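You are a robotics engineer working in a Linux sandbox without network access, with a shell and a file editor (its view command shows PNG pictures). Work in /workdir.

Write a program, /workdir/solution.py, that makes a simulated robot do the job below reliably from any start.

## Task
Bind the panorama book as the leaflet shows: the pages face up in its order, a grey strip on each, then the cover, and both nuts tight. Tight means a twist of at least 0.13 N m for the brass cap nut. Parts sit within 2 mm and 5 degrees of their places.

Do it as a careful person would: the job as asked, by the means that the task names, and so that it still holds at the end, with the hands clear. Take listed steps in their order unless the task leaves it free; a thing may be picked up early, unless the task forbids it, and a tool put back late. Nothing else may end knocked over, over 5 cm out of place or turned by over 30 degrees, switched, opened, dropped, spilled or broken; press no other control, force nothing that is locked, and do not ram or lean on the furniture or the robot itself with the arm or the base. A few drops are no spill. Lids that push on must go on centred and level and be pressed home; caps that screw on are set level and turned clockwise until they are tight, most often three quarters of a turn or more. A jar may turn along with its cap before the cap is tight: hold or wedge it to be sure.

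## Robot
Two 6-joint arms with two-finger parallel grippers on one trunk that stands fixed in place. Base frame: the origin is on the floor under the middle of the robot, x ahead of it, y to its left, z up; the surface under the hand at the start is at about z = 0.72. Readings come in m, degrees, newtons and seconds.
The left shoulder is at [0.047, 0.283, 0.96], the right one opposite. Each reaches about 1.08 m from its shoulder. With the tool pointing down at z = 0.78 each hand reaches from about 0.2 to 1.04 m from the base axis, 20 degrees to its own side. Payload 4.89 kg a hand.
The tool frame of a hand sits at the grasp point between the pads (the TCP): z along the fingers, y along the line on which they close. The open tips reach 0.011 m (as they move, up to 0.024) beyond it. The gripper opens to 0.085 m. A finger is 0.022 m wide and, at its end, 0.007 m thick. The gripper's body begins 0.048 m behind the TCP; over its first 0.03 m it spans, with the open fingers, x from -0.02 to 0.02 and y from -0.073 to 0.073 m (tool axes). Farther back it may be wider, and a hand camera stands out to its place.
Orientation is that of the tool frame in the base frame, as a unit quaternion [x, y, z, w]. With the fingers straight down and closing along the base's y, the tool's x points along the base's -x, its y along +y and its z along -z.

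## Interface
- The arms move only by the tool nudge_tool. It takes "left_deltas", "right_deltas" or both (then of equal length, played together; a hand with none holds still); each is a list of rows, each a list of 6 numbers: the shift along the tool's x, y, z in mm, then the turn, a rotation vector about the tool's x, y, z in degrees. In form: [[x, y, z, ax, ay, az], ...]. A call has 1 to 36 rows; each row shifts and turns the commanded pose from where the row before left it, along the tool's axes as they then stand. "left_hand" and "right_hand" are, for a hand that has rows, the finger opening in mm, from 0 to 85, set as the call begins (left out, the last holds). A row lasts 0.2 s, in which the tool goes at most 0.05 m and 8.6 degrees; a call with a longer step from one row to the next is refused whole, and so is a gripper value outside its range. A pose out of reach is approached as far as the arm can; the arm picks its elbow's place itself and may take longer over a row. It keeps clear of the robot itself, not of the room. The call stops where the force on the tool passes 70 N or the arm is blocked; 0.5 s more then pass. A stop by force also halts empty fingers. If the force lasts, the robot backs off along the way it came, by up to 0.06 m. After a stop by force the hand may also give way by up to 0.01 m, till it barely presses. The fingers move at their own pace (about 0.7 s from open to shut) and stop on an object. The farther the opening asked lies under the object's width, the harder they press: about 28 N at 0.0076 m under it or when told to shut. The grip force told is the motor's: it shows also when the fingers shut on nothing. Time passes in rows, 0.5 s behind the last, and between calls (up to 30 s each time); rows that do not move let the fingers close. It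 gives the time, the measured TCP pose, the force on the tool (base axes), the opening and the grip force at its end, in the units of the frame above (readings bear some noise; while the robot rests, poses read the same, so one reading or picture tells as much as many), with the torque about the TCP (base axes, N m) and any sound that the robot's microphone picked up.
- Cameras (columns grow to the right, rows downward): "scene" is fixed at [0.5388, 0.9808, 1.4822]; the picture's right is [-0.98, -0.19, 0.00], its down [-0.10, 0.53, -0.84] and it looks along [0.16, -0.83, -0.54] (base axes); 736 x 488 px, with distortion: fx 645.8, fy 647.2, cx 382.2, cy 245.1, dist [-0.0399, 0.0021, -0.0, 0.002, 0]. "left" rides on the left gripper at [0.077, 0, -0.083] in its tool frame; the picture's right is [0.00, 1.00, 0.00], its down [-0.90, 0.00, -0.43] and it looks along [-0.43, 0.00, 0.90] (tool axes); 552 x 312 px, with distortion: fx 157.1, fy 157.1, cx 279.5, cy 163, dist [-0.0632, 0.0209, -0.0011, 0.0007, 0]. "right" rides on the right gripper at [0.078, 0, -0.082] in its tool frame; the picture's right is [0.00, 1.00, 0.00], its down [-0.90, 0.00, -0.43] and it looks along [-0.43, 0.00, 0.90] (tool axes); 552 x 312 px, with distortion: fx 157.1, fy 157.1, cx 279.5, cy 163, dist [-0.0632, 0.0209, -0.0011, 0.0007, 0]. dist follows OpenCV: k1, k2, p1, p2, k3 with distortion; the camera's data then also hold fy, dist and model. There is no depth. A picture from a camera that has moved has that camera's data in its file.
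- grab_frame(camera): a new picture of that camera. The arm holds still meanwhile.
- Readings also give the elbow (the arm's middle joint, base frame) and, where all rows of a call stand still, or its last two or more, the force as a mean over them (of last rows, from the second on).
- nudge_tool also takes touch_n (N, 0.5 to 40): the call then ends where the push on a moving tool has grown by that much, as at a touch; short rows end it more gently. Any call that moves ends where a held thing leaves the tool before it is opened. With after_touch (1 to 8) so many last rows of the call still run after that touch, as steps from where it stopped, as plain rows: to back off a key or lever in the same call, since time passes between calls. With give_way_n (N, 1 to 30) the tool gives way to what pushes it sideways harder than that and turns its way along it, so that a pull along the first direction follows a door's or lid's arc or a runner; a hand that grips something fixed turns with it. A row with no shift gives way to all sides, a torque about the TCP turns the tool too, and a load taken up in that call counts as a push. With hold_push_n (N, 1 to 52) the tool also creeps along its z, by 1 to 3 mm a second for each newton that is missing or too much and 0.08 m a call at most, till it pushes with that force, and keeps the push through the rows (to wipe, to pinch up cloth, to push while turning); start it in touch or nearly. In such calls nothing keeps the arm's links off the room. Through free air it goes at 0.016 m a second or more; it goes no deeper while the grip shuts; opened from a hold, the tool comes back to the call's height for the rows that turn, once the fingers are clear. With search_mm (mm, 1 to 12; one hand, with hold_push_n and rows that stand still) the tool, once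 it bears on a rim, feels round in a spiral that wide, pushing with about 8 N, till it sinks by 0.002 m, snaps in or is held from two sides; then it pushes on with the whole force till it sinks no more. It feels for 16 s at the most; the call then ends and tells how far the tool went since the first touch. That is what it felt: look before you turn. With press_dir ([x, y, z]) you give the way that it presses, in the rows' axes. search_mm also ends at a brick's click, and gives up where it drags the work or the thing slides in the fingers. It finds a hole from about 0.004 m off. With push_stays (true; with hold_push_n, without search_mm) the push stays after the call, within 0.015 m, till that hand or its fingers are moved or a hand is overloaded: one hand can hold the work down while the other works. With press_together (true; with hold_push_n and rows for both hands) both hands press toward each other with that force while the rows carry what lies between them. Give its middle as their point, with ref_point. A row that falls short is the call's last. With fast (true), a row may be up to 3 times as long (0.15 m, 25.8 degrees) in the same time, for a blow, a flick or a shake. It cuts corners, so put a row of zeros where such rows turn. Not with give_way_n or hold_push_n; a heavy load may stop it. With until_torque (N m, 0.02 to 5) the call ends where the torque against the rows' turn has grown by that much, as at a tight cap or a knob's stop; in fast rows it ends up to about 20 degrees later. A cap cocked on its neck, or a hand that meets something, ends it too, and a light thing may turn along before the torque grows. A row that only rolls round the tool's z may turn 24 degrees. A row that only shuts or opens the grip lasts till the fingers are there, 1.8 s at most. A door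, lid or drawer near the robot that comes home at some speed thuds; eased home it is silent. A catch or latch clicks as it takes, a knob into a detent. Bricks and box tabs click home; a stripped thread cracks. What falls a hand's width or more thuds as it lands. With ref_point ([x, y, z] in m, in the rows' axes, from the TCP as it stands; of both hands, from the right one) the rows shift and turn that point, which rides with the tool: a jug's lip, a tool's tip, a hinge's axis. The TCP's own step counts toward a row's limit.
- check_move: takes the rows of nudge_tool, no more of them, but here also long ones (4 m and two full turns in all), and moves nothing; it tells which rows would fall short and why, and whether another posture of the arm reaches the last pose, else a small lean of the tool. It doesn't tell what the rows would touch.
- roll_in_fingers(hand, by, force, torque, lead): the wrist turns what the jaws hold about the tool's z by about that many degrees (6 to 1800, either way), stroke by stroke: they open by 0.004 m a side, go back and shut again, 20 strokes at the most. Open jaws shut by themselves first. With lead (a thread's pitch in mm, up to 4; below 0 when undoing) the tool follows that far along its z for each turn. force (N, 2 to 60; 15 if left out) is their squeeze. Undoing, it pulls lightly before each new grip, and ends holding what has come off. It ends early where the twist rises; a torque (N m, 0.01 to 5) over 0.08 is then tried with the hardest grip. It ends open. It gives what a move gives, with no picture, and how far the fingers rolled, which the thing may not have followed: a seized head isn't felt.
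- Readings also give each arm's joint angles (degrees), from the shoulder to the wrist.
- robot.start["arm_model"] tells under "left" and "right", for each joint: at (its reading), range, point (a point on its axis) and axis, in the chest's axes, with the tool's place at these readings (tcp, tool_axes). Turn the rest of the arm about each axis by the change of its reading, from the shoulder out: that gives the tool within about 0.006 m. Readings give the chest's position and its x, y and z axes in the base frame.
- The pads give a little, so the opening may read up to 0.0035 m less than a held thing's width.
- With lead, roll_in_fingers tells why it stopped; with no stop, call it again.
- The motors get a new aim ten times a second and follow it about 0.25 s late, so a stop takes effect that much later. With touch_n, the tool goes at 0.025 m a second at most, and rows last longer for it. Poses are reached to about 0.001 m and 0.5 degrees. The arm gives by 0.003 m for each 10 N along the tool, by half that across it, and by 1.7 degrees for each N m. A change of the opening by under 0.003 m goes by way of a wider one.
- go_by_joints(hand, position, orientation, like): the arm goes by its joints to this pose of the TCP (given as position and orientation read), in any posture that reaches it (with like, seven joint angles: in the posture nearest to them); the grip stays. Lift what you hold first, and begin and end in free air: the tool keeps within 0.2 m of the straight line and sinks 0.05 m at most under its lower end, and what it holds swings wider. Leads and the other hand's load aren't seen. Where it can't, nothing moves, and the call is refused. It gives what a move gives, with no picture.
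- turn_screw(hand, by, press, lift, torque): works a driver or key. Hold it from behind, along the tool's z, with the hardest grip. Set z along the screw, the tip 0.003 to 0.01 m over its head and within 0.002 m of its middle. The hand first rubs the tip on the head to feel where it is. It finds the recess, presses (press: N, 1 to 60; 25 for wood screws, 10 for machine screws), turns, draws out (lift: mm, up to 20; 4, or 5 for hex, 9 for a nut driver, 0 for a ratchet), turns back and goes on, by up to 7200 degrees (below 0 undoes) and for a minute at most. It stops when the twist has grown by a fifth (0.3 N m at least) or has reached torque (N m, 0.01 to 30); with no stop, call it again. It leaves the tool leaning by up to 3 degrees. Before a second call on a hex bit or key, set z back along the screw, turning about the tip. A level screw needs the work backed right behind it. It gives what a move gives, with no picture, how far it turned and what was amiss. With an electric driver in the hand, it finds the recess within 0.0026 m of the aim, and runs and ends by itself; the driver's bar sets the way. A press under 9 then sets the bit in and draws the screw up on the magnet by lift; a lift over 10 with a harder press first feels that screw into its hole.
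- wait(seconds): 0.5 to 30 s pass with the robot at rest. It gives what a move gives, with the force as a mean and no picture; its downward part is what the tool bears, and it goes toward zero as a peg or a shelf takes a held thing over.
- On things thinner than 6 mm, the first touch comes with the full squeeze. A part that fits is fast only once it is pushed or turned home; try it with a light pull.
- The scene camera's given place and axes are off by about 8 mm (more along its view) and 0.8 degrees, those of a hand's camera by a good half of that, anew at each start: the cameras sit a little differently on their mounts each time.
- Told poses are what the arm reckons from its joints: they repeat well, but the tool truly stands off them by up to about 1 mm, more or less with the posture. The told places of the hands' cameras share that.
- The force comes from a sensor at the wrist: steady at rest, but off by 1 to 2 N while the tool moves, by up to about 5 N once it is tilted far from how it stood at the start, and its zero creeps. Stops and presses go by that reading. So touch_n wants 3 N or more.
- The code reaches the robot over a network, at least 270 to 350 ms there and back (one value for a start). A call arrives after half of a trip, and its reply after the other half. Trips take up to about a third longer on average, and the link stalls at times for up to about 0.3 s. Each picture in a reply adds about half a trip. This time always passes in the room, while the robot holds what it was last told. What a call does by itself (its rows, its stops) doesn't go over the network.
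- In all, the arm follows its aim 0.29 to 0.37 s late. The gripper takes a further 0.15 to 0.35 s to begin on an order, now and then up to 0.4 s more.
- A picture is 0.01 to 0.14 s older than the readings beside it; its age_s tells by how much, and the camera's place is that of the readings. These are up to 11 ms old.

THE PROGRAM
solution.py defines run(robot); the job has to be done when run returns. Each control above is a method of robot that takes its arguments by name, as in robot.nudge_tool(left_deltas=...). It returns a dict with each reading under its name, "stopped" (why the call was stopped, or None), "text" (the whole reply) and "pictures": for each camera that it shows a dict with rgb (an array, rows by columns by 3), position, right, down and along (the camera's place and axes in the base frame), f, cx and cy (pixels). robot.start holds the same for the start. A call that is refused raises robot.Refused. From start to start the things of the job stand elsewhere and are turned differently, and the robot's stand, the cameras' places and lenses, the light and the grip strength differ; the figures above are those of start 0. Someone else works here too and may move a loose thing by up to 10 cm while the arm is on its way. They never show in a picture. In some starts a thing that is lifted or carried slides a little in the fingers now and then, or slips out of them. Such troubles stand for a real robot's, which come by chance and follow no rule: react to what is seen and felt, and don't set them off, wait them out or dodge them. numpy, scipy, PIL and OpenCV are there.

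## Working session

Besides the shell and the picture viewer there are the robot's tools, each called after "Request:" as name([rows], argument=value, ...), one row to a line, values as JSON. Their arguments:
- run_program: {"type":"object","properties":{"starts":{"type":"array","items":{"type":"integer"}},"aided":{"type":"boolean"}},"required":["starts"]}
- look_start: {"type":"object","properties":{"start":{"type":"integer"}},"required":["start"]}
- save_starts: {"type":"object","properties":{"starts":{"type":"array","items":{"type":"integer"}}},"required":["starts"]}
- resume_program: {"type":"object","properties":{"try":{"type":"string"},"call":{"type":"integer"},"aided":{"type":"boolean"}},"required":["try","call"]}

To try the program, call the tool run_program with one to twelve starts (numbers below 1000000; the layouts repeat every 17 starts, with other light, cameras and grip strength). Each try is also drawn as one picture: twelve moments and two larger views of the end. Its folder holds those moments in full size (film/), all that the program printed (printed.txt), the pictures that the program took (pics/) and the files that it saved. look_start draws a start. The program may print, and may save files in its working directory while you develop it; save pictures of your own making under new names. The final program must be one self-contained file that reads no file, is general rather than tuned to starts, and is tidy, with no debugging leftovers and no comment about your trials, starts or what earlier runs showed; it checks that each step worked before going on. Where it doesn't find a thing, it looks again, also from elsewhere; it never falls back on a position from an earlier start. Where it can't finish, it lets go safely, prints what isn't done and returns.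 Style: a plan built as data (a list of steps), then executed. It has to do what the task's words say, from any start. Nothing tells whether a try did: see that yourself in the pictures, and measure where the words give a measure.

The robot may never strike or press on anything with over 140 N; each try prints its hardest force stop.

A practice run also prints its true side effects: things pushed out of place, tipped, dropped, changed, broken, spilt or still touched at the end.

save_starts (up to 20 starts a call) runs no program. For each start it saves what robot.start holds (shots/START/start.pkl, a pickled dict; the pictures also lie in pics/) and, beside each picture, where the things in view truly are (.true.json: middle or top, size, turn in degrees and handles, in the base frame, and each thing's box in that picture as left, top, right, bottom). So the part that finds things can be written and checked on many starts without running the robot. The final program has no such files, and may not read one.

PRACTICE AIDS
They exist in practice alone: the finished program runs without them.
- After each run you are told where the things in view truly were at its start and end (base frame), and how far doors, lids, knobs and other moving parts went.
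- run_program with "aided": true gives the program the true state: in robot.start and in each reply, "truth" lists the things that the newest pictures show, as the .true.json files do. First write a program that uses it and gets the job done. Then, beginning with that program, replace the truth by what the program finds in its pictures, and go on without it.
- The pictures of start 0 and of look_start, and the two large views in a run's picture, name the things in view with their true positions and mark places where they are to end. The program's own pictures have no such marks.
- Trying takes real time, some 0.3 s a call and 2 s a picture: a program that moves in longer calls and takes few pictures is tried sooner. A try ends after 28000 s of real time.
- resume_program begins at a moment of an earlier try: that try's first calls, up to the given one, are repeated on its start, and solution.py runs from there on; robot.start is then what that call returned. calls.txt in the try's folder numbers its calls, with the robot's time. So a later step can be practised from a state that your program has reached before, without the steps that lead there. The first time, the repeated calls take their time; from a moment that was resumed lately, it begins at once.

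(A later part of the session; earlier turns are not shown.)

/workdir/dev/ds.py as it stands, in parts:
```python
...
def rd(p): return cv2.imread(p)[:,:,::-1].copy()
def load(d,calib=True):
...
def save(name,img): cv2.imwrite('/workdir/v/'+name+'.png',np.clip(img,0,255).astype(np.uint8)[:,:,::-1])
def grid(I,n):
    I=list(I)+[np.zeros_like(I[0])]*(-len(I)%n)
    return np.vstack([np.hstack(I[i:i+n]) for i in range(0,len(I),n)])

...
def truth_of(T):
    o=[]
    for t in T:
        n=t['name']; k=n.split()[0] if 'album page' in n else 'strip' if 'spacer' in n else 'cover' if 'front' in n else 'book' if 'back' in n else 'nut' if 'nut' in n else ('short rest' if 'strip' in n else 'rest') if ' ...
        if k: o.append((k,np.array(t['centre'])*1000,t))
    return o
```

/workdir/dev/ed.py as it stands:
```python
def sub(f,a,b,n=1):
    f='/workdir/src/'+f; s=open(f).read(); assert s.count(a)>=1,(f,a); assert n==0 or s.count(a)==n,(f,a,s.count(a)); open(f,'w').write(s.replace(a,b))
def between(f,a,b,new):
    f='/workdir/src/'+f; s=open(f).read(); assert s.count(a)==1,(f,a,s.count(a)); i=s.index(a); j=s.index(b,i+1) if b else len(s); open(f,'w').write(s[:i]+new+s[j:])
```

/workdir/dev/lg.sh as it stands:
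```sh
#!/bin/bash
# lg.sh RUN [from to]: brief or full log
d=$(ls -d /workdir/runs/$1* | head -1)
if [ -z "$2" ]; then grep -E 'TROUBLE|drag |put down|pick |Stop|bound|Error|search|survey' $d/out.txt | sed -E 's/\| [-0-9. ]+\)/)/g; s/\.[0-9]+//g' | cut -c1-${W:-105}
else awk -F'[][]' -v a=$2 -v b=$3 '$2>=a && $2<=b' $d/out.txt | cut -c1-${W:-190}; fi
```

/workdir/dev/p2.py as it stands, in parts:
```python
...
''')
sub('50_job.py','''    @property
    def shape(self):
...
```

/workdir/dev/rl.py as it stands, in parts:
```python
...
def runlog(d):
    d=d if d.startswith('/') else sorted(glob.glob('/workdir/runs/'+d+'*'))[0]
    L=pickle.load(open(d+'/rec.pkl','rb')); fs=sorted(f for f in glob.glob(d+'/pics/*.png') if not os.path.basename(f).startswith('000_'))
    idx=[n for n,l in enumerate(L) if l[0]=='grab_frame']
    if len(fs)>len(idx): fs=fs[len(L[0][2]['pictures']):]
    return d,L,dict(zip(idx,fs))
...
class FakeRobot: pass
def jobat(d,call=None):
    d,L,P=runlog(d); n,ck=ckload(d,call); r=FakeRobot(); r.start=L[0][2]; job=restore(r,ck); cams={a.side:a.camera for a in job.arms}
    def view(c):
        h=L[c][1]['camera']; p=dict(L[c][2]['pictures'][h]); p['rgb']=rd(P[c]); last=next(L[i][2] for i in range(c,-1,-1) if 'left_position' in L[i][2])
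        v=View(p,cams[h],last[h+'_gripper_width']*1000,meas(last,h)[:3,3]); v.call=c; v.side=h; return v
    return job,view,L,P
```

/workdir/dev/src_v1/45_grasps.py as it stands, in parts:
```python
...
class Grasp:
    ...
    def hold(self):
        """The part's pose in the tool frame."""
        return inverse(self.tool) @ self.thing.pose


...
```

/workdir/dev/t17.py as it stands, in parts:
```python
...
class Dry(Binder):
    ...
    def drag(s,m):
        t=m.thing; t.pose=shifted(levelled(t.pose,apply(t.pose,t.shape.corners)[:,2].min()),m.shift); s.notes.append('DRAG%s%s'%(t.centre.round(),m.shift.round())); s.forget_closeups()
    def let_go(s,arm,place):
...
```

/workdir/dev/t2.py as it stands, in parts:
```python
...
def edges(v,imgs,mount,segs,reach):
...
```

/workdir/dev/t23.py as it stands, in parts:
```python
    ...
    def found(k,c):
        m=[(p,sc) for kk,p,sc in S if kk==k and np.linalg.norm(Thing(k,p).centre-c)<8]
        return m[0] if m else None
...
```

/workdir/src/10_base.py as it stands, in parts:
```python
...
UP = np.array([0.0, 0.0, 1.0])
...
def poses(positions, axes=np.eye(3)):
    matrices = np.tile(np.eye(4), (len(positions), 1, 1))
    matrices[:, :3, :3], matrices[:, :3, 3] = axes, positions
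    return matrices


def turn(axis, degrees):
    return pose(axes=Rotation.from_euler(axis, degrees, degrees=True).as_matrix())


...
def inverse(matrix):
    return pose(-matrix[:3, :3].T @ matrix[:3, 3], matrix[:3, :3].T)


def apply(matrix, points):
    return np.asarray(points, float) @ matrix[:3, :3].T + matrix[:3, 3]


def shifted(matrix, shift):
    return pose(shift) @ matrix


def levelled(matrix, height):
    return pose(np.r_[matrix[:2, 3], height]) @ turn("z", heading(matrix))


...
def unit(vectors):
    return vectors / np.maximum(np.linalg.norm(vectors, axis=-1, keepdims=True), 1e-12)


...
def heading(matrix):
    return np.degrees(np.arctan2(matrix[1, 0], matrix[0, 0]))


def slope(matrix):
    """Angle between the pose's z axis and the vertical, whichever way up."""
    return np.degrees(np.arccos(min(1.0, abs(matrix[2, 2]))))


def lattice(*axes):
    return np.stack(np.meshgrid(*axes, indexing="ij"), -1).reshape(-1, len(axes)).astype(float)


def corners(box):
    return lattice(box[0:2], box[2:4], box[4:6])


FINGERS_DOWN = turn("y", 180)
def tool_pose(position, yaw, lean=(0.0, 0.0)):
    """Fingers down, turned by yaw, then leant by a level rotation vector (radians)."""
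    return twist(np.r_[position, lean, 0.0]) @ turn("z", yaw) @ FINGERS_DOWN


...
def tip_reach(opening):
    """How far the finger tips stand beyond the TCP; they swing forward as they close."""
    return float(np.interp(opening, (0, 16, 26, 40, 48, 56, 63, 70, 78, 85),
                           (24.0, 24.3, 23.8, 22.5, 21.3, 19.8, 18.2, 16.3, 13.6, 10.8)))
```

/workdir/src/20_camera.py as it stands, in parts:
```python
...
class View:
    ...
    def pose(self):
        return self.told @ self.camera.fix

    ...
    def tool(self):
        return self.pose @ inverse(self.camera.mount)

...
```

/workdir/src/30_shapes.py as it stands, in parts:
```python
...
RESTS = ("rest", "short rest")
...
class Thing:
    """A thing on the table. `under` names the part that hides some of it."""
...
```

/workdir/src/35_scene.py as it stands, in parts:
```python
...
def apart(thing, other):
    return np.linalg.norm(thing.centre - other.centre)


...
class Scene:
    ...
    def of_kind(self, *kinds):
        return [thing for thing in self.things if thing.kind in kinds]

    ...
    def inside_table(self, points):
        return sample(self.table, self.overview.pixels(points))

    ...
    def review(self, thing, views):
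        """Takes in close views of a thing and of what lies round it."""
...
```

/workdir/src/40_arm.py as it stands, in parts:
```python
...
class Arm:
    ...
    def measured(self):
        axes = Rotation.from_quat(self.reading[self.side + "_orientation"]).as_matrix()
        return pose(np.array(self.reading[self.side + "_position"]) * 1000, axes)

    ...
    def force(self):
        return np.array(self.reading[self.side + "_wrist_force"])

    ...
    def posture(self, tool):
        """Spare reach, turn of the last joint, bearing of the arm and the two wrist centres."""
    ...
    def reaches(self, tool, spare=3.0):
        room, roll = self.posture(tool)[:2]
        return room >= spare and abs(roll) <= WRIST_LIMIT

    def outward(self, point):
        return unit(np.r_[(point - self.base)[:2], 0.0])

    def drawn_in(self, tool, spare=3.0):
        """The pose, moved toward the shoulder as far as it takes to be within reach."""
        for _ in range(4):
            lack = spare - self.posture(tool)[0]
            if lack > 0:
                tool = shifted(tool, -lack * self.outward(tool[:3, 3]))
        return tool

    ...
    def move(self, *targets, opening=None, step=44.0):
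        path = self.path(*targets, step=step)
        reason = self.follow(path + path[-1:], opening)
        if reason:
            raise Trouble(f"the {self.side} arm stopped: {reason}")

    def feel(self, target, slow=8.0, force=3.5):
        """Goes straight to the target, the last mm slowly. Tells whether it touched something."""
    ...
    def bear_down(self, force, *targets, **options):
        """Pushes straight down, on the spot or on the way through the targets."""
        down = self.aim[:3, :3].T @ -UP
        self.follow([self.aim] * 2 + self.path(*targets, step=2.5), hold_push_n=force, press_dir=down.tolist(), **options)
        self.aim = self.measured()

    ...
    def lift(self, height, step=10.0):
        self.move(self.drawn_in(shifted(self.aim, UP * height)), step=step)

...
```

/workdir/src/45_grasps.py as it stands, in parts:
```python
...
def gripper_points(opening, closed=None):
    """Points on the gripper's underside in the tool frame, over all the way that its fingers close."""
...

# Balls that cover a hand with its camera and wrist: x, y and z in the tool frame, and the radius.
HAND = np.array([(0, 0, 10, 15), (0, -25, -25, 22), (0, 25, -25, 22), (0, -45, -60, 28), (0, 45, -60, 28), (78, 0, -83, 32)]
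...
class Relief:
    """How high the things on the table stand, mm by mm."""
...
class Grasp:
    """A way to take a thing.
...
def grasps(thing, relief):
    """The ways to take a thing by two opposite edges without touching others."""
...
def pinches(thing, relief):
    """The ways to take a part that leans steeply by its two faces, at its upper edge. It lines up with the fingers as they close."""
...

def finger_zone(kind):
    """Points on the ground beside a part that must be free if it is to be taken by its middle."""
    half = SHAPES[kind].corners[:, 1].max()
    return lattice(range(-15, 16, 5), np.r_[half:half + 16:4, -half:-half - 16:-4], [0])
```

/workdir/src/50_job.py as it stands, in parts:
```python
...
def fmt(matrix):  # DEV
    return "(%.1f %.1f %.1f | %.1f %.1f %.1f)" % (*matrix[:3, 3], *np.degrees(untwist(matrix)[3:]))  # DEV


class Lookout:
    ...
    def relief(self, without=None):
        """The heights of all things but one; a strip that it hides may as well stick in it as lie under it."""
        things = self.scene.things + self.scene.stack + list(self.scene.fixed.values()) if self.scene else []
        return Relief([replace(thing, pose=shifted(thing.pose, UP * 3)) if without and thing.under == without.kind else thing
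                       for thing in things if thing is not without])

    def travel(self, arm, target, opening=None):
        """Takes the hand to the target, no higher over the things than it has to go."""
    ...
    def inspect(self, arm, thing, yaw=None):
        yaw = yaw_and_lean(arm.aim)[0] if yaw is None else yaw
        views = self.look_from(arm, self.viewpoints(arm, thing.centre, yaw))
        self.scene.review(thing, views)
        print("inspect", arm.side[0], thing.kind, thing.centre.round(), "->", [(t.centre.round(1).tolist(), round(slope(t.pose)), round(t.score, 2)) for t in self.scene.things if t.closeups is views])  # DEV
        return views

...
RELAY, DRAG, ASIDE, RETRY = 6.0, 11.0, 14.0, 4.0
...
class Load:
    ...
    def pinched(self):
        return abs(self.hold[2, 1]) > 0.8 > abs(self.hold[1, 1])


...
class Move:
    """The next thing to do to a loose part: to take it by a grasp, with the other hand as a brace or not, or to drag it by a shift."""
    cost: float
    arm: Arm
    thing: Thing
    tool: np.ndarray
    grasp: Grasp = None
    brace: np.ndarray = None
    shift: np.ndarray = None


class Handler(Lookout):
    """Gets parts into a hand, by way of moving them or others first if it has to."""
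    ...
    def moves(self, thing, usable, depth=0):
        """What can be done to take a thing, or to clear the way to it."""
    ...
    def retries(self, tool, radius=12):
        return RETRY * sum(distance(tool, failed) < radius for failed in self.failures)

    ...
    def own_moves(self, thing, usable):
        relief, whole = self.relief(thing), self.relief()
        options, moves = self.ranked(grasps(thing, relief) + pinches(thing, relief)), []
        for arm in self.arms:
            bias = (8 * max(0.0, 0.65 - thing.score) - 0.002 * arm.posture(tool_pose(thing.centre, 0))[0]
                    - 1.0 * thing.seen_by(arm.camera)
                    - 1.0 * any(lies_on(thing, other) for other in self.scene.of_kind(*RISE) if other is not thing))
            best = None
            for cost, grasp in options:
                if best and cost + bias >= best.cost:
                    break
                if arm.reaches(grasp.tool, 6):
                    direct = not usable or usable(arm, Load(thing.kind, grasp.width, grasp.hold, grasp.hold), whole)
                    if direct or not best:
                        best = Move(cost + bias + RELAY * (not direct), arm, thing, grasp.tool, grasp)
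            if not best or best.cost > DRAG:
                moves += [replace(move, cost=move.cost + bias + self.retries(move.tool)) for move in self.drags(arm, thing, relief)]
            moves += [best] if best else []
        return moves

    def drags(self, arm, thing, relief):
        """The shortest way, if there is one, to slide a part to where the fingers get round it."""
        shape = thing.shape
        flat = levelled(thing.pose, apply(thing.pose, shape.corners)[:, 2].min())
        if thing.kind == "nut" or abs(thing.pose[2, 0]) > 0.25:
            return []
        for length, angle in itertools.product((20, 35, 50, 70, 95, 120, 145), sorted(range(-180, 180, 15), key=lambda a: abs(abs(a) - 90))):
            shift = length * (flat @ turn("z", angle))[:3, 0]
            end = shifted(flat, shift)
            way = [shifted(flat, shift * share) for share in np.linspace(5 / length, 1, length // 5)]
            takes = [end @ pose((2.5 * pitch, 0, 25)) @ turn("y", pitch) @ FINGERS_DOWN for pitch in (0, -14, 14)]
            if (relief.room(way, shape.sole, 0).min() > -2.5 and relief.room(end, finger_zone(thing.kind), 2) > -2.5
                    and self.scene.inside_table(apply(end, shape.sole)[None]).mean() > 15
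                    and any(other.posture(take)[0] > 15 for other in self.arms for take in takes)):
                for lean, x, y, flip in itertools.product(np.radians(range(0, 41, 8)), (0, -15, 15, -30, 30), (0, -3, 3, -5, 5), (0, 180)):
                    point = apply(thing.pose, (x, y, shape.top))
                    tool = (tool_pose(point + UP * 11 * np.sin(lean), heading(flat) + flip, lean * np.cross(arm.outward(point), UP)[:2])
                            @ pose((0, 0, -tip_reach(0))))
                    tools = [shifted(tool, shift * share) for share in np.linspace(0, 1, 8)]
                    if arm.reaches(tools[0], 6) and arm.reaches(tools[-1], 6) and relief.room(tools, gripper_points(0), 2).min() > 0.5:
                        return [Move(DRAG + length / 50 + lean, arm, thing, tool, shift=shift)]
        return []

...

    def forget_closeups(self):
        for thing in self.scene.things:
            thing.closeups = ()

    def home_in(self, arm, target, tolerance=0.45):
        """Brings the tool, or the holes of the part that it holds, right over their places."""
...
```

```bash
cd /workdir/dev; python3 - <<'EOF'
from ed import *
sub('50_job.py','return abs(self.hold[2, 1]) > 0.8 > abs(self.hold[1, 1])','return abs(self.hold[2, 1]) > 0.8')
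EOF
cat > t35.py <<'EOF'
from ds import *
R=pickle.load(open('cache/ref.pkl','rb'))
for L in (5,6):
    things=[Thing(k,p,0.9) for k,p,_ in R[L]]
    for t in things:
        if t.kind=='strip' and slope(t.pose)>20:
            rest=min((r for r in things if r.kind in RESTS),key=lambda r:apart(r,t))
            print(L,t.centre,slope(t.pose),'in rest',apply(inverse(rest.pose)@t.pose,corners((-70,70,-8,8,0,0)))[::2].round(1).tolist())
            rel=Relief([o for o in things if o is not t])
            G=sorted(grasps(t,rel)+pinches(t,rel),key=lambda g:g.cost)
            for g in G[:3]+[g for g in G if g.width<10][:3]: print('  %.1f w%.1f/%.1f slack %.1f'%(g.cost,g.width,g.opening,g.slack),g.tool[:3,2].round(2),g.tool[:3,3].round())
EOF
python3 t35.py; python3 rl.py truth 027_start39 30 | cut -c1-900; ./lg.sh 027_start39 | head -40
```

```text
5 [ 797.16 -158.79  734.73] 45.65808191197769 in rest [[55.8, -29.5, 19.8], [44.6, -29.5, 8.3], [56.0, 110.5, 19.7], [44.8, 110.5, 8.2]]
6 [781.83 -55.86 727.3 ] 59.12213260732153 in rest [[79.7, -74.0, -0.1], [71.5, -74.1, 13.6], [79.9, 66.0, 0.2], [71.7, 65.9, 14.0]]
  11.7 w3.5/13.3 slack 2.2 [-0.  0. -1.] [780. -26. 754.]
  11.7 w3.5/13.3 slack 2.2 [-0.  0. -1.] [780. -26. 754.]
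  12.4 w3.5/13.3 slack 2.2 [-0.  0. -1.] [780. -16. 754.]
  11.7 w3.5/13.3 slack 2.2 [-0.  0. -1.] [780. -26. 754.]
  11.7 w3.5/13.3 slack 2.2 [-0.  0. -1.] [780. -26. 754.]
  12.4 w3.5/13.3 slack 2.2 [-0.  0. -1.] [780. -16. 754.]
30 [('red', 915, 92, 740, 109, 0), ('strip', 1007, -69, 722, 80, 0), ('yello', 805, -435, 740, -90, 0), ('strip', 663, -222, 722, 89, 0), ('green', 703, -57, 740, -61, 0), ('strip', 645, -148, 726, -122, 17), ('blue', 950, -356, 735, -127, 10), ('strip', 769, -252, 736, 15, 5), ('purpl', 805, 35, 740, -90, 0), ('strip', 797, -159, 735, 90, 44), ('cover', 717, -435, 739, -90, 0), ('nut', 866, -72, 726, -148, 0), ('nut', 939, -270, 726, 51, 0), ('book', 890, -200, 757, -90, 0)]
[0] == step survey
[34] survey [('cov', 717, -435, 1), ('red', 915, 92, 1), ('pur', 805, 35, 1), ('gre', 703, -56, 1), ('blu
[48] pick red left (915 92 735 ) 0 cost 0 w 56/66 False (-12 -0 19 )
[56] put down red (740 165 720 ) roll -0 raised 2
[66] pick red right (736 165 720 ) 0 cost 1 w 38/48 True (-0 -9 24 )
[93] pick strip right (768 -251 733 ) 0 cost 0 w 16/26 False (-0 -0 22 )
[122] pick yellow right (804 -435 736 ) 0 cost 0 w 56/66 False (0 0 18 )
[151] pick strip right (644 -147 724 ) 0 cost 0 w 16/26 True (3 -0 24 )
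[178] pick green right (702 -56 736 ) 0 cost 0 w 56/66 False (2 0 19 )
[219] pick strip right (797 -158 733 ) 0 cost 4 w 4/18 True (-0 -28 1 )
[232] TROUBLE the fingers missed the strip part
[237] drag strip right (661 -220 720 ) [-17.  10.   0.] (0 0 27 )
[248] pick strip right (650 -215 720 ) 0 cost 0 w 16/22 True (-0 -0 24 )
[255] TROUBLE the fingers missed the strip part
[260] pick strip right (651 -214 720 ) 0 cost 1 w 16/22 True (-20 0 24 )
[265] TROUBLE the fingers came down on something
[290] pick strip right (651 -214 720 ) 0 cost 2 w 16/22 True (-33 -0 25 )
[321] pick blue right (948 -356 732 ) 0 cost 0 w 56/66 False (5 0 18 )
[330] TROUBLE the right arm stopped: stopped in row 4 (right hand): the held thing left the tool; the com
[335] pick blue right (964 -367 729 ) 0 cost 2 w 38/48 True (22 -10 24 )
[362] drag strip right (1006 -68 720 ) [-57. -41.   0.] (10 8 29 )
[425] survey [('cov', 717, -435, 1), ('pur', 805, 35, 1), ('str', 998, -76, 0), ('str', 796, -159, 0), ('
[430] drag strip right (997 -75 720 ) [-49.   8.   0.] (-18 8 29 )
[455] pick strip right (790 -158 742 ) 0 cost 3 w 4/18 False (0 24 1 )
[457] TROUBLE the strip part has moved
[462] pick strip right (790 -159 742 ) 0 cost 4 w 4/18 True (-10 26 1 )
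[464] TROUBLE the strip part has moved
[469] pick strip right (790 -159 743 ) 0 cost 3 w 4/18 True (-10 26 1 )
[471] TROUBLE the strip part has moved
[476] pick strip right (790 -159 743 ) 0 cost 3 w 4/18 False (-0 24 1 )
[478] TROUBLE the strip part has moved
[483] pick strip right (799 -158 736 ) 0 cost 3 w 4/18 True (-0 -24 1 )
[485] TROUBLE the strip part has moved
[490] pick strip right (798 -187 737 ) 0 cost 3 w 4/18 False (-0 -24 1 )
[492] TROUBLE the strip part has moved
[543] survey [('cov', 716, -435, 1), ('pur', 805, 35, 1), ('str', 992, -75, 0), ('nut', 937, -270, 0), ('
[543] drag strip right (992 -74 720 ) [-49.   8.   0.] (-3 10 29 )
[559] drag strip right (993 -75 720 ) [-49.   8.   0.] (-18 5 29 )
[570] pick strip right (978 -72 720 ) 0 cost 4 w 16/26 True (-41 -0 26 )
[595] pick purple right (803 35 737 ) 0 cost 0 w 56/66 False (0 -0 18 )
```

```bash
cd /workdir/dev; python3 - <<'EOF'
from ed import *
between('45_grasps.py','''        sway = min(depth''','def finger_zone','''        sway = min(depth * np.tan(np.radians(skew)), 2 * half * np.sin(np.radians(skew)))
        opening = thickness + abs(sway) + gap + 4
        lined_up = edges @ turn("x", side * skew) @ pose((0, 0, (sway + 4 - gap) / 2))
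        tools, points, back = lined_up @ fingers, gripper_points(opening, thickness), np.zeros(len(grid))
        for _ in range(3):
            room = relief.room(tools @ poses(-back[:, None] * UP), points, margin)
            back += np.clip(room, -20, 0) / tools[:, 2, 2]
        tools = tools @ poses(-back[:, None] * UP)
        soles = lattice((-8, 0, 8), np.outer((-1, 1), opening / 2 + np.array([1.5, 3.5, 5.5])).ravel(), [tip_reach(thickness)])
        lands = relief.room(tools, soles, 0) < 1.5
        hover = np.where(lands, 0, np.clip(1.5 - room, 0, 1.5))
        bites = depth - back - hover
        costs = (3 + tightness + (offset / 32) ** 2 + (pitch / 22) ** 2 + (lean / 30) ** 2 + 3 * (depth / np.maximum(bites, 1) - 1)
                 + (skew / (50 if thing.kind == "strip" else 14)) ** 2)
        for k in np.flatnonzero((room > -0.3) & (bites > 0.3 * depth) & (tools[:, 2, 2] < -0.55)):
            tool = tools[k] @ pose((0, 0, -hover[k]))
            hold = inverse(tool) @ lined_up[k] @ inverse(edges[k]) @ thing.pose
            found.append(Grasp(thing, tool, thickness, opening, lands[k], max(bites[k] - 2, 2.5), costs[k], hold))
    return found


''')
EOF
sed -i "s/print('  %.1f w%.1f\/%.1f slack %.1f'%(g.cost,g.width,g.opening,g.slack),/print('  %.1f w%.1f\/%.1f slack %.1f'%(g.cost,g.width,g.opening,g.slack),g.lands,/; s/G\[:3\]+\[g for g in G if g.width<10\]\[:3\]/list({(round(g.opening),round(g.tool[0,2],1)):g for g in G[::-1]}.values())[::-1][-7:]/" t35.py; python3 t35.py
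```

```text
5 [ 797.16 -158.79  734.73] 45.65808191197769 in rest [[55.8, -29.5, 19.8], [44.6, -29.5, 8.3], [56.0, 110.5, 19.7], [44.8, 110.5, 8.2]]
  10.1 w3.5/17.8 slack 2.5 True [-0. -0. -1.] [ 797. -159.  761.]
  11.4 w3.5/16.6 slack 2.5 True [-0.17 -0.   -0.98] [ 803. -159.  762.]
  13.6 w3.5/17.5 slack 2.5 True [-0. -0. -1.] [ 797. -159.  761.]
  14.2 w3.5/21.2 slack 2.5 True [ 0.17 -0.   -0.98] [ 792. -159.  759.]
  15.3 w3.5/23.1 slack 2.5 True [ 0.34 -0.   -0.94] [ 788. -159.  757.]
  12.3 w3.5/15.1 slack 2.5 True [-0.17 -0.   -0.98] [ 802. -159.  762.]
6 [781.83 -55.86 727.3 ] 59.12213260732153 in rest [[79.7, -74.0, -0.1], [71.5, -74.1, 13.6], [79.9, 66.0, 0.2], [71.7, 65.9, 14.0]]
  8.5 w3.5/14.4 slack 3.7 True [-0.  0. -1.] [781. -26. 753.]
  13.7 w3.5/16.5 slack 2.5 False [-0.17  0.   -0.98] [787. -76. 753.]
```

```bash
cd /workdir/dev; cat > p3.py <<'EOF'
from ed import *
between('50_job.py','    def drags(self','    def forget_closeups','''    def slides(self, thing, relief):
        """The shifts, the shortest first, that take a part to where the fingers get round it."""
        shape = thing.shape
        flat = levelled(thing.pose, apply(thing.pose, shape.corners)[:, 2].min())
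        for length, angle in itertools.product((20, 35, 50, 70, 95, 120, 145), sorted(range(-180, 180, 15), key=lambda a: abs(abs(a) - 90))):
            shift = length * (flat @ turn("z", angle))[:3, 0]
            end = shifted(flat, shift)
            way = [shifted(flat, shift * share) for share in np.linspace(5 / length, 1, length // 5)]
            spots = [spot for spot in end @ poses(lattice((0, -40, 40), [0], [0])) if relief.room(spot, finger_zone(thing.kind), 2) > -2.5]
            takes = [spot @ pose((0, 0, 25)) @ turn("y", pitch) @ FINGERS_DOWN for spot in spots for pitch in (0, -14, 14)]
            if (relief.room(way, shape.sole, 0).min() > -2.5 and self.scene.inside_table(apply(end, shape.sole)[None]).mean() > 15
                    and any(arm.posture(take)[0] > 15 for arm in self.arms for take in takes)):
                yield shift

    def drags(self, arm, thing, relief):
        """The cheapest way, if there is one, to slide a part to a better place."""
        best, whole = [], self.relief()
        for shift in self.slides(thing, relief) if thing.kind != "nut" else ():
            basis = DRAG + np.linalg.norm(shift) / 50
            if best and basis >= best[0].cost:
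                break
            options = [(basis + cost + self.retries(tool), tool, stroke, rubs) for cost, tool, stroke, rubs in pushes(thing, shift, arm.outward(thing.centre))]
            for cost, tool, stroke, rubs in sorted(options, key=lambda option: option[0]):
                if best and cost >= best[0].cost:
                    break
                tools = [shifted(tool, stroke * share) for share in np.linspace(0, 1, 12)]
                if (arm.reaches(tools[0], 6) and arm.reaches(tools[-1], 6) and relief.room(tools, SHUT_FINGERS, 2).min() > (0.5 if rubs else -1)
                        and (rubs or whole.room(tool, SHUT_FINGERS, 2) > -1)):
                    best = [Move(cost, arm, thing, tool, shift=stroke, rubs=rubs)]
        return best

    def drag(self, move):
        """Sets the shut fingers on a part or behind it, and slides it along."""
        arm, thing = move.arm, move.thing
        print("drag", thing.kind, arm.side, move.rubs, fmt(thing.pose), move.shift.round(), fmt(inverse(thing.pose) @ move.tool @ FINGERS_DOWN))  # DEV
        self.failures.append(move.tool)
        self.travel(arm, arm.drawn_in(shifted(move.tool, UP * 25)), 0)
        self.home_in(arm, shifted(move.tool, UP * 12), 1.0)
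        touched = arm.feel(shifted(arm.aim, -UP * (20 if move.rubs else 13.5)), slow=14)
        print("  touch", touched, fmt(inverse(move.tool) @ arm.measured()))  # DEV
        start = arm.aim
        if touched and (move.rubs or start[2, 3] > move.tool[2, 3] + 2.5):
            arm.bear_down(6, shifted(start, move.shift))
        elif not move.rubs:
            arm.feel(shifted(start, move.shift), slow=0, force=12)
        print("  dragged", fmt(inverse(move.tool) @ arm.measured()), arm.force.round(1), arm.reading["stopped"])  # DEV
        thing.pose = shifted(thing.pose, 0.7 * (arm.aim - start)[:3, 3] * (1, 1, 0))
        arm.lift(25)
        self.forget_closeups()
        self.inspect(arm, thing)

''')
sub('50_job.py','''                moves += [replace(move, cost=move.cost + bias + self.retries(move.tool)) for move in self.drags(arm, thing, relief)]''','''                moves += [replace(move, cost=move.cost + bias) for move in self.drags(arm, thing, relief)]''')
sub('50_job.py','''    shift: np.ndarray = None

''','''    shift: np.ndarray = None
    rubs: bool = False

''')
sub('50_job.py','gripper_points(0)','SHUT_FINGERS')
sub('45_grasps.py','''# Balls that cover''','''SHUT_FINGERS = gripper_points(0)
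# Balls that cover''')
sub('45_grasps.py','''def finger_zone(kind):''','''def pushes(thing, shift, outward):
    """How shut fingers can slide a part by a shift: the cost, their pose, their stroke, and whether they rub on its top or shove from behind."""
    half, way = thing.shape.corners[:, :2].max(0), unit(shift)
    local = (way @ thing.pose[:3, :3])[:2]
    axis = np.abs(local).argmax()
    spots = []
    if abs(local[axis]) > 0.94:
        spots += [(gap / 20, -np.sign(local[axis]) * (half[axis] + gap) * np.eye(3)[axis], 5.0, False) for gap in (10, 14, 18, 23)]
    for spot in lattice((0, -20, 20, -40, 40), (0, -4, 4)) if abs(thing.pose[2, 0]) < 0.25 else ():
        # A rubbed part lags behind the fingers, so they go farther, as far as they can stay on it.
        lead = min(0.6 * np.linalg.norm(shift), np.min((half + 3 - spot * np.sign(local)) / (np.abs(local) + 1e-6)))
        spots.append((2.5 + abs(spot[0]) / 40 - lead / np.linalg.norm(shift), np.r_[spot, thing.shape.top], lead, True))
    found = []
    for lean, yaw in lattice(np.radians(range(0, 41, 8)), range(0, 360, 90)):
        tool = tool_pose((0, 0, 0), heading(thing.pose) + yaw, lean * np.cross(outward, UP)[:2]) @ pose((0, 0, -tip_reach(0)))
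        tool = shifted(tool, -UP * apply(tool, SHUT_FINGERS)[:, 2].min())
        found += [(cost + lean * (1 + 4 * rubs), shifted(tool, apply(thing.pose, spot)), shift + lead * way, rubs) for cost, spot, lead, rubs in spots]
    return found


def finger_zone(kind):''')
sub('50_job.py','''    """The next thing to do to a loose part: to take it by a grasp, with the other hand as a brace or not, or to drag it by a shift."""''','''    """The next thing to do to a loose part: to take it by a grasp, with the other hand as a brace or not, or to slide it along."""''')
EOF
python3 p3.py; python3 mk.py; sed -i "s/s.notes.append('DRAG%s%s'%(t.centre.round(),m.shift.round()))/s.notes.append('%s%.0f%s%s'%('RUB' if m.rubs else 'SHOVE',m.cost,t.centre.round(),m.shift.round()))/" t17.py; timeout 550 python3 t17.py 5 6 10 11 2>&1 | cut -c1-430
```

```text
5 41s 19 redL0 PUT[740. 165. 720.] redR1w38 strR0 yelR0 strR0 greR0 SHOVE11[ 648. -274.  722.][-15. -53.   0.] strR1 bluR0 SHOVE14[ 965. -159.  722.][-42. -91.   0.] strR1 purR0 strR10w4 PUT[ 748. -154.  736.] strR0 covR0 Tr32 nutR0 Tr55 nutR1
6 23s 17 redL2w38 strR0 yelR0 strL0 greL1w56 strL0 bluR0w56 RUB12[600. -79. 722.][-21.  21.   0.] strR0 purL0 strR8w4 PUT[704. -28. 736.] strR0 covR0 Tr22l17 nutR0 PUT[875.  60. 720.] nutL0 Tr60 nutL0 PUT[724. -12. 728.] nutR0
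10 21s 15 SHOVE11[915.  93. 723.][-24.   5.   0.] redL1 strR0 yelR1w38 strL0 greL0 strR1 bluR0 strR0 purL0w56 strR0 covR0 Tr22l16 nutR0 Tr60 nutR0 PUT[ 905. -120.  720.] nutR0
11 29s 15 redL1w56 strL0 yelR0 strR0 greR1w56 strL0 bluR1w38 SHOVE11[ 730. -192.  722.][ 52. -19.   0.] strR1 purL0 SHOVE12[921.  42. 722.][-40.  -1.   0.] strL1 covR0 Tr21l17 nutR0 Tr59 nutR0
```

```bash
cd /workdir/dev; python3 - <<'EOF'
from ed import *
sub('45_grasps.py','if abs(local[axis]) > 0.94:','if abs(local[axis]) > (0.99, 0.94)[axis]:')
EOF
timeout 550 python3 t17.py 5 11 2>&1 | cut -c1-430; for s in 50 48 36; do echo == $s; grep -A7 -m1 'left the tool' ../runs/027_start$s/out.txt | cut -c1-200; done
```

```text
5 42s 18 redL0 PUT[740. 165. 720.] redR1w38 strR0 yelR0 strR0 greR0 SHOVE12[ 662. -296.  722.][ -2. -75.   0.] strR1 bluR0 strR10w4 PUT[ 748. -154.  736.] strR0 purR0 RUB16[ 956. -179.  722.][ -51. -111.    0.] strR1 covR0 Tr32 nutR0 Tr55 nutR1
11 28s 15 redL1w56 strL0 yelR0 strR0 greR1w56 strL0 bluR1w38 SHOVE12[921.  42. 722.][-40.  -1.   0.] strL1 purL0 RUB12[ 698. -196.  722.][ 19. -23.   0.] strR0 covR0 Tr21l17 nutR0 Tr59 nutR0
== 50
[65] TROUBLE the left arm stopped: stopped in row 22 (left hand): the held thing left the tool; the commanded pose is now the measured one
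[70] inspect l red [843.  16. 783.] -> [([851.9, 29.1, 766.4], 60, 0.81)]
[70]   seat [15.1 34.4 42.2] 0.81
[70]   moves [('red', 29, 'l', 'g', 19.0), ('red', 29, 'r', 'g', 20.0)]
[70] pick red left (854.2 29.7 765.0 | 50.5 -39.3 -67.8) 0.81 cost 15.1 w 41/51 True (0.2 5.4 7.3 | -43.7 -30.3 12.5)
[72]   last look (1.6 -0.1 0.0 | 0.0 -0.0 -0.7) 1.00 0.80
[74]   touch (-0.5 0.1 2.8 | 0.1 -0.0 -0.2) growth 1.6
[75]   press (-0.5 0.0 2.8 | 0.0 -0.1 -0.1) [-1.1  1.6  2.9]
== 48
[186] TROUBLE the left arm stopped: stopped in row 22 (left hand): the held thing left the tool; the commanded pose is now the measured one
[191]    wedged? red 0.37 -0.02 0.00 [ 690. -112.  743.] False
[191]    wedged? red 0.16 0.29 0.53 [765.  16. 743.] False
[191]    wedged? yellow 0.19 -0.05 0.00 [ 687. -108.  749.] False
[191]    wedged? yellow 0.18 0.08 0.43 [767. -19. 749.] True
[191] inspect l green [767.  12. 755.] -> [([771.2, 18.6, 754.3], 1, 0.89)]
[191]   moves [('gre', 18, 'l', 'g', -0.2), ('gre', 18, 'r', 'g', 0.8)]
[191] pick green left (771.2 18.6 751.6 | 0.7 -0.3 -51.4) 0.89 cost 1.0 w 38/48 True (-0.0 -9.0 24.7 | -0.0 -0.0 0.0)
== 36
[124] TROUBLE the right arm stopped: stopped in row 7 (right hand): the held thing left the tool; the commanded pose is now the measured one
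[129]    wedged? red 0.36 -0.03 0.00 [898. -11. 743.] False
[129]    wedged? red 0.25 0.44 0.00 [887. 147. 743.] False
[129]    wedged? red 0.14 0.33 0.00 [726. -79. 743.] False
[129] inspect r yellow [727. -75. 745.] -> [([724.3, -74.0, 741.7], 5, 0.95)]
[129]   moves [('yel', -74, 'r', 'g', -1.7), ('yel', -74, 'l', 'g', -0.6)]
[129] pick yellow right (724.3 -74.3 739.0 | -5.2 -1.8 -41.1) 0.95 cost 0.6 w 56/66 False (25.0 -0.0 18.3 | -0.0 -0.0 -0.0)
[131]   last look (-0.3 0.2 0.0 | -0.0 0.0 -0.0) 1.00 0.94
```

```bash
cd /workdir/dev; for s in 48 36; do echo == $s; grep -E 'left the tool|inspect . (yel|gre|blu|pur|red)' ../runs/027_start$s/out.txt | cut -c1-130 | head -16; done
cat > t36.py <<'EOF'
from rl import *
for run,calls,kind in [a.split(':') for a in sys.argv[1:]]:
    calls=list(map(int,calls.split(','))); job,view,L,P=jobat('027_start'+run,calls[0]); V=[view(max(i for i in P if i<=c)) for c in calls]
    t=job.scene.of_kind(kind)[0]; tr=[(x,q) for k,x,q in truth_of(L[V[-1].call][2]['truth']) if k==kind][0]
    t.pose=pose(tr[0]-(0,0,2))@turn('z',tr[1]['yaw']); job.scene.review(t,V); t=job.scene.of_kind(kind)[0]; print(run,tr[0],tr[1]['tilt'],t.centre,slope(t.pose),t.score,t.pose[2,:3],t.pose[:3,2])
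    rel=job.relief(t); G=sorted(grasps(t,rel)+pinches(t,rel),key=lambda g:g.cost)
    for arm in job.arms:
        H=[g for g in G if arm.reaches(g.tool,6)]
        for g in H[:1]+[g for g in H if g.width<10][:1]+[g for g in H if g.width>10][:1]: print('  ',arm.side,'%.1f w%.1f/%.1f slack %.1f'%(g.cost,g.width,g.opening,g.slack),g.lands,g.tool[:3,2].round(2),g.tool[:3,3].round(),fmt(inverse(g.tool)@t.pose))
    for m in job.moves(t,job.way_in): print('   move',m.arm.side,'%.1f'%m.cost,m.shift,m.rubs,m.grasp and m.grasp.width)
EOF
```

```text
== 48
[56] inspect l red [737. 235. 734.] -> [([737.2, 235.1, 733.7], 7, 0.91)]
[117] inspect r yellow [ 716. -263.  740.] -> [([716.4, -263.1, 739.6], 1, 0.95)]
[177] inspect l green [696.  43. 738.] -> [([696.2, 43.2, 738.0], 9, 0.91)]
[186] TROUBLE the left arm stopped: stopped in row 22 (left hand): the held thing left the tool; the commanded pose is now the mea
[191] inspect l green [767.  12. 755.] -> [([771.2, 18.6, 754.3], 1, 0.89)]
[244] inspect r blue [ 883. -261.  733.] -> [([883.3, -260.2, 733.6], 22, 0.94)]
[253] TROUBLE the right arm stopped: stopped in row 27 (right hand): the held thing left the tool; the commanded pose is now the m
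[258] inspect r blue [806. -44. 783.] -> []
[262] inspect r blue [804. -97. 741.] -> [([804.1, -98.4, 741.6], 44, 0.83)]
[284] inspect r blue [804. -98. 742.] -> [([804.0, -98.5, 741.3], 44, 0.83)]
[296] inspect r blue [804. -99. 741.] -> [([804.8, -95.1, 742.7], 47, 0.82)]
[308] inspect r blue [805. -95. 743.] -> [([804.7, -93.2, 742.7], 48, 0.82)]
== 36
[56] inspect l red [878. 312. 740.] -> [([878.2, 311.7, 739.7], 13, 0.86)]
[115] inspect r yellow [ 677. -111.  742.] -> [([677.2, -110.7, 741.5], 5, 0.93)]
[124] TROUBLE the right arm stopped: stopped in row 7 (right hand): the held thing left the tool; the commanded pose is now the me
[129] inspect r yellow [727. -75. 745.] -> [([724.3, -74.0, 741.7], 5, 0.95)]
[184] inspect l green [661. 270. 740.] -> [([660.9, 269.6, 739.5], 1, 0.95)]
[193] TROUBLE the left arm stopped: stopped in row 13 (left hand): the held thing left the tool; the commanded pose is now the mea
[198] inspect l green [809.  45. 754.] -> [([803.6, 64.5, 744.0], 52, 0.87)]
[242] inspect l green [804.  64. 744.] -> [([803.6, 64.7, 744.0], 52, 0.88)]
[254] inspect l green [804.  65. 744.] -> [([804.5, 64.4, 744.6], 54, 0.85)]
[300] inspect l green [804.  64. 745.] -> [([804.7, 63.1, 745.0], 55, 0.86)]
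[346] inspect l green [805.  63. 745.] -> [([804.7, 62.5, 744.5], 55, 0.85)]
[392] inspect l green [805.  62. 745.] -> [([804.9, 62.8, 744.7], 55, 0.87)]
[436] inspect l green [805.  63. 745.] -> [([804.9, 62.7, 744.7], 55, 0.85)]
[482] inspect l green [805.  63. 745.] -> [([804.5, 61.5, 744.6], 54, 0.85)]
[494] inspect l green [805.  62. 745.] -> [([805.1, 61.6, 745.0], 55, 0.87)]
```

```bash
cd /workdir/dev; python3 t36.py 50:68,70:red 48:260,262:blue 36:196,198:green 2>&1 | grep -v wedged | cut -c1-200; python3 - <<'EOF'
from rl import *
I=[]
for r,c in (('50',70),('48',262),('36',198)):
    d,L,P=runlog('027_start'+r); I.append(cv2.resize(rd(P[c])[20:312,130:430],None,fx=1.6,fy=1.6))
save('a',(255*(grid(I,3)/255.)**.75))
EOF
```

```text
50 [852.  29. 767.] 60 [851.93  29.05 766.39] 59.880303262132884 0.8137519964346118 [0.   0.86 0.5 ] [-0.84 -0.22  0.5 ]
   right 7.9 w2.0/19.1 slack 12.0 False [-0.04  0.16 -0.99] [866.  21. 800.] (5.6 -9.6 36.1 | 7.5 148.3 -85.4)
   right 7.9 w2.0/19.1 slack 12.0 False [-0.04  0.16 -0.99] [866.  21. 800.] (5.6 -9.6 36.1 | 7.5 148.3 -85.4)
   left 4.8 w2.0/13.5 slack 12.0 False [-0.22 -0.42 -0.88] [869.  37. 799.] (9.5 -3.2 36.1 | 18.5 -125.5 105.1)
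   left 4.8 w2.0/13.5 slack 12.0 False [-0.22 -0.42 -0.88] [869.  37. 799.] (9.5 -3.2 36.1 | 18.5 -125.5 105.1)
   move right 12.9 None False 2.0
   move left 8.7 None False 2.0
48 [803. -97. 741.] 44 [804.11 -98.42 741.62] 43.72728096239958 0.8254018209438669 [0.   0.69 0.72] [-0.09 -0.68  0.72]
   right 6.7 w2.0/12.5 slack 12.0 False [ 0.09 -0.65 -0.75] [846. -76. 768.] (44.2 -1.8 30.6 | 10.1 -128.3 115.0)
   right 6.7 w2.0/12.5 slack 12.0 False [ 0.09 -0.65 -0.75] [846. -76. 768.] (44.2 -1.8 30.6 | 10.1 -128.3 115.0)
   right 15.1 w51.6/57.6 slack 2.5 True [ 0.04  0.32 -0.95] [ 858. -108.  751.] (55.0 0.8 12.3 | 0.0 -175.7 39.0)
   left 6.5 w2.0/12.5 slack 12.0 False [-0.08 -0.64 -0.77] [847. -76. 768.] (40.0 -1.8 38.0 | 0.0 -134.1 120.1)
   left 6.5 w2.0/12.5 slack 12.0 False [-0.08 -0.64 -0.77] [847. -76. 768.] (40.0 -1.8 38.0 | 0.0 -134.1 120.1)
   left 17.5 w51.6/54.6 slack 2.5 True [ 0.44  0.24 -0.86] [ 853. -108.  753.] (-50.9 -0.8 -6.9 | -152.0 -7.2 -32.3)
   move right 11.5 None False 2.0
   move left 12.5 None False 2.0
36 [803.  65. 744.] 52 [803.55  64.46 744.04] 52.15827252588848 0.8721958244816149 [0.   0.79 0.61] [-0.79  0.03  0.61]
   right 8.3 w2.0/18.4 slack 8.5 True [-0.16  0.18 -0.97] [821.  61. 779.] (-4.4 -9.0 38.4 | 7.7 146.7 -88.4)
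   right 8.3 w2.0/18.4 slack 8.5 True [-0.16  0.18 -0.97] [821.  61. 779.] (-4.4 -9.0 38.4 | 7.7 146.7 -88.4)
   left 6.6 w2.0/15.5 slack 10.1 False [-0.34 -0.16 -0.93] [826.  96. 777.] (-24.9 -5.9 43.7 | 8.8 -138.8 101.1)
   left 6.6 w2.0/15.5 slack 10.1 False [-0.34 -0.16 -0.93] [826.  96. 777.] (-24.9 -5.9 43.7 | 8.8 -138.8 101.1)
   move right 13.2 None False 2.0
   move left 10.4 None False 2.0
```

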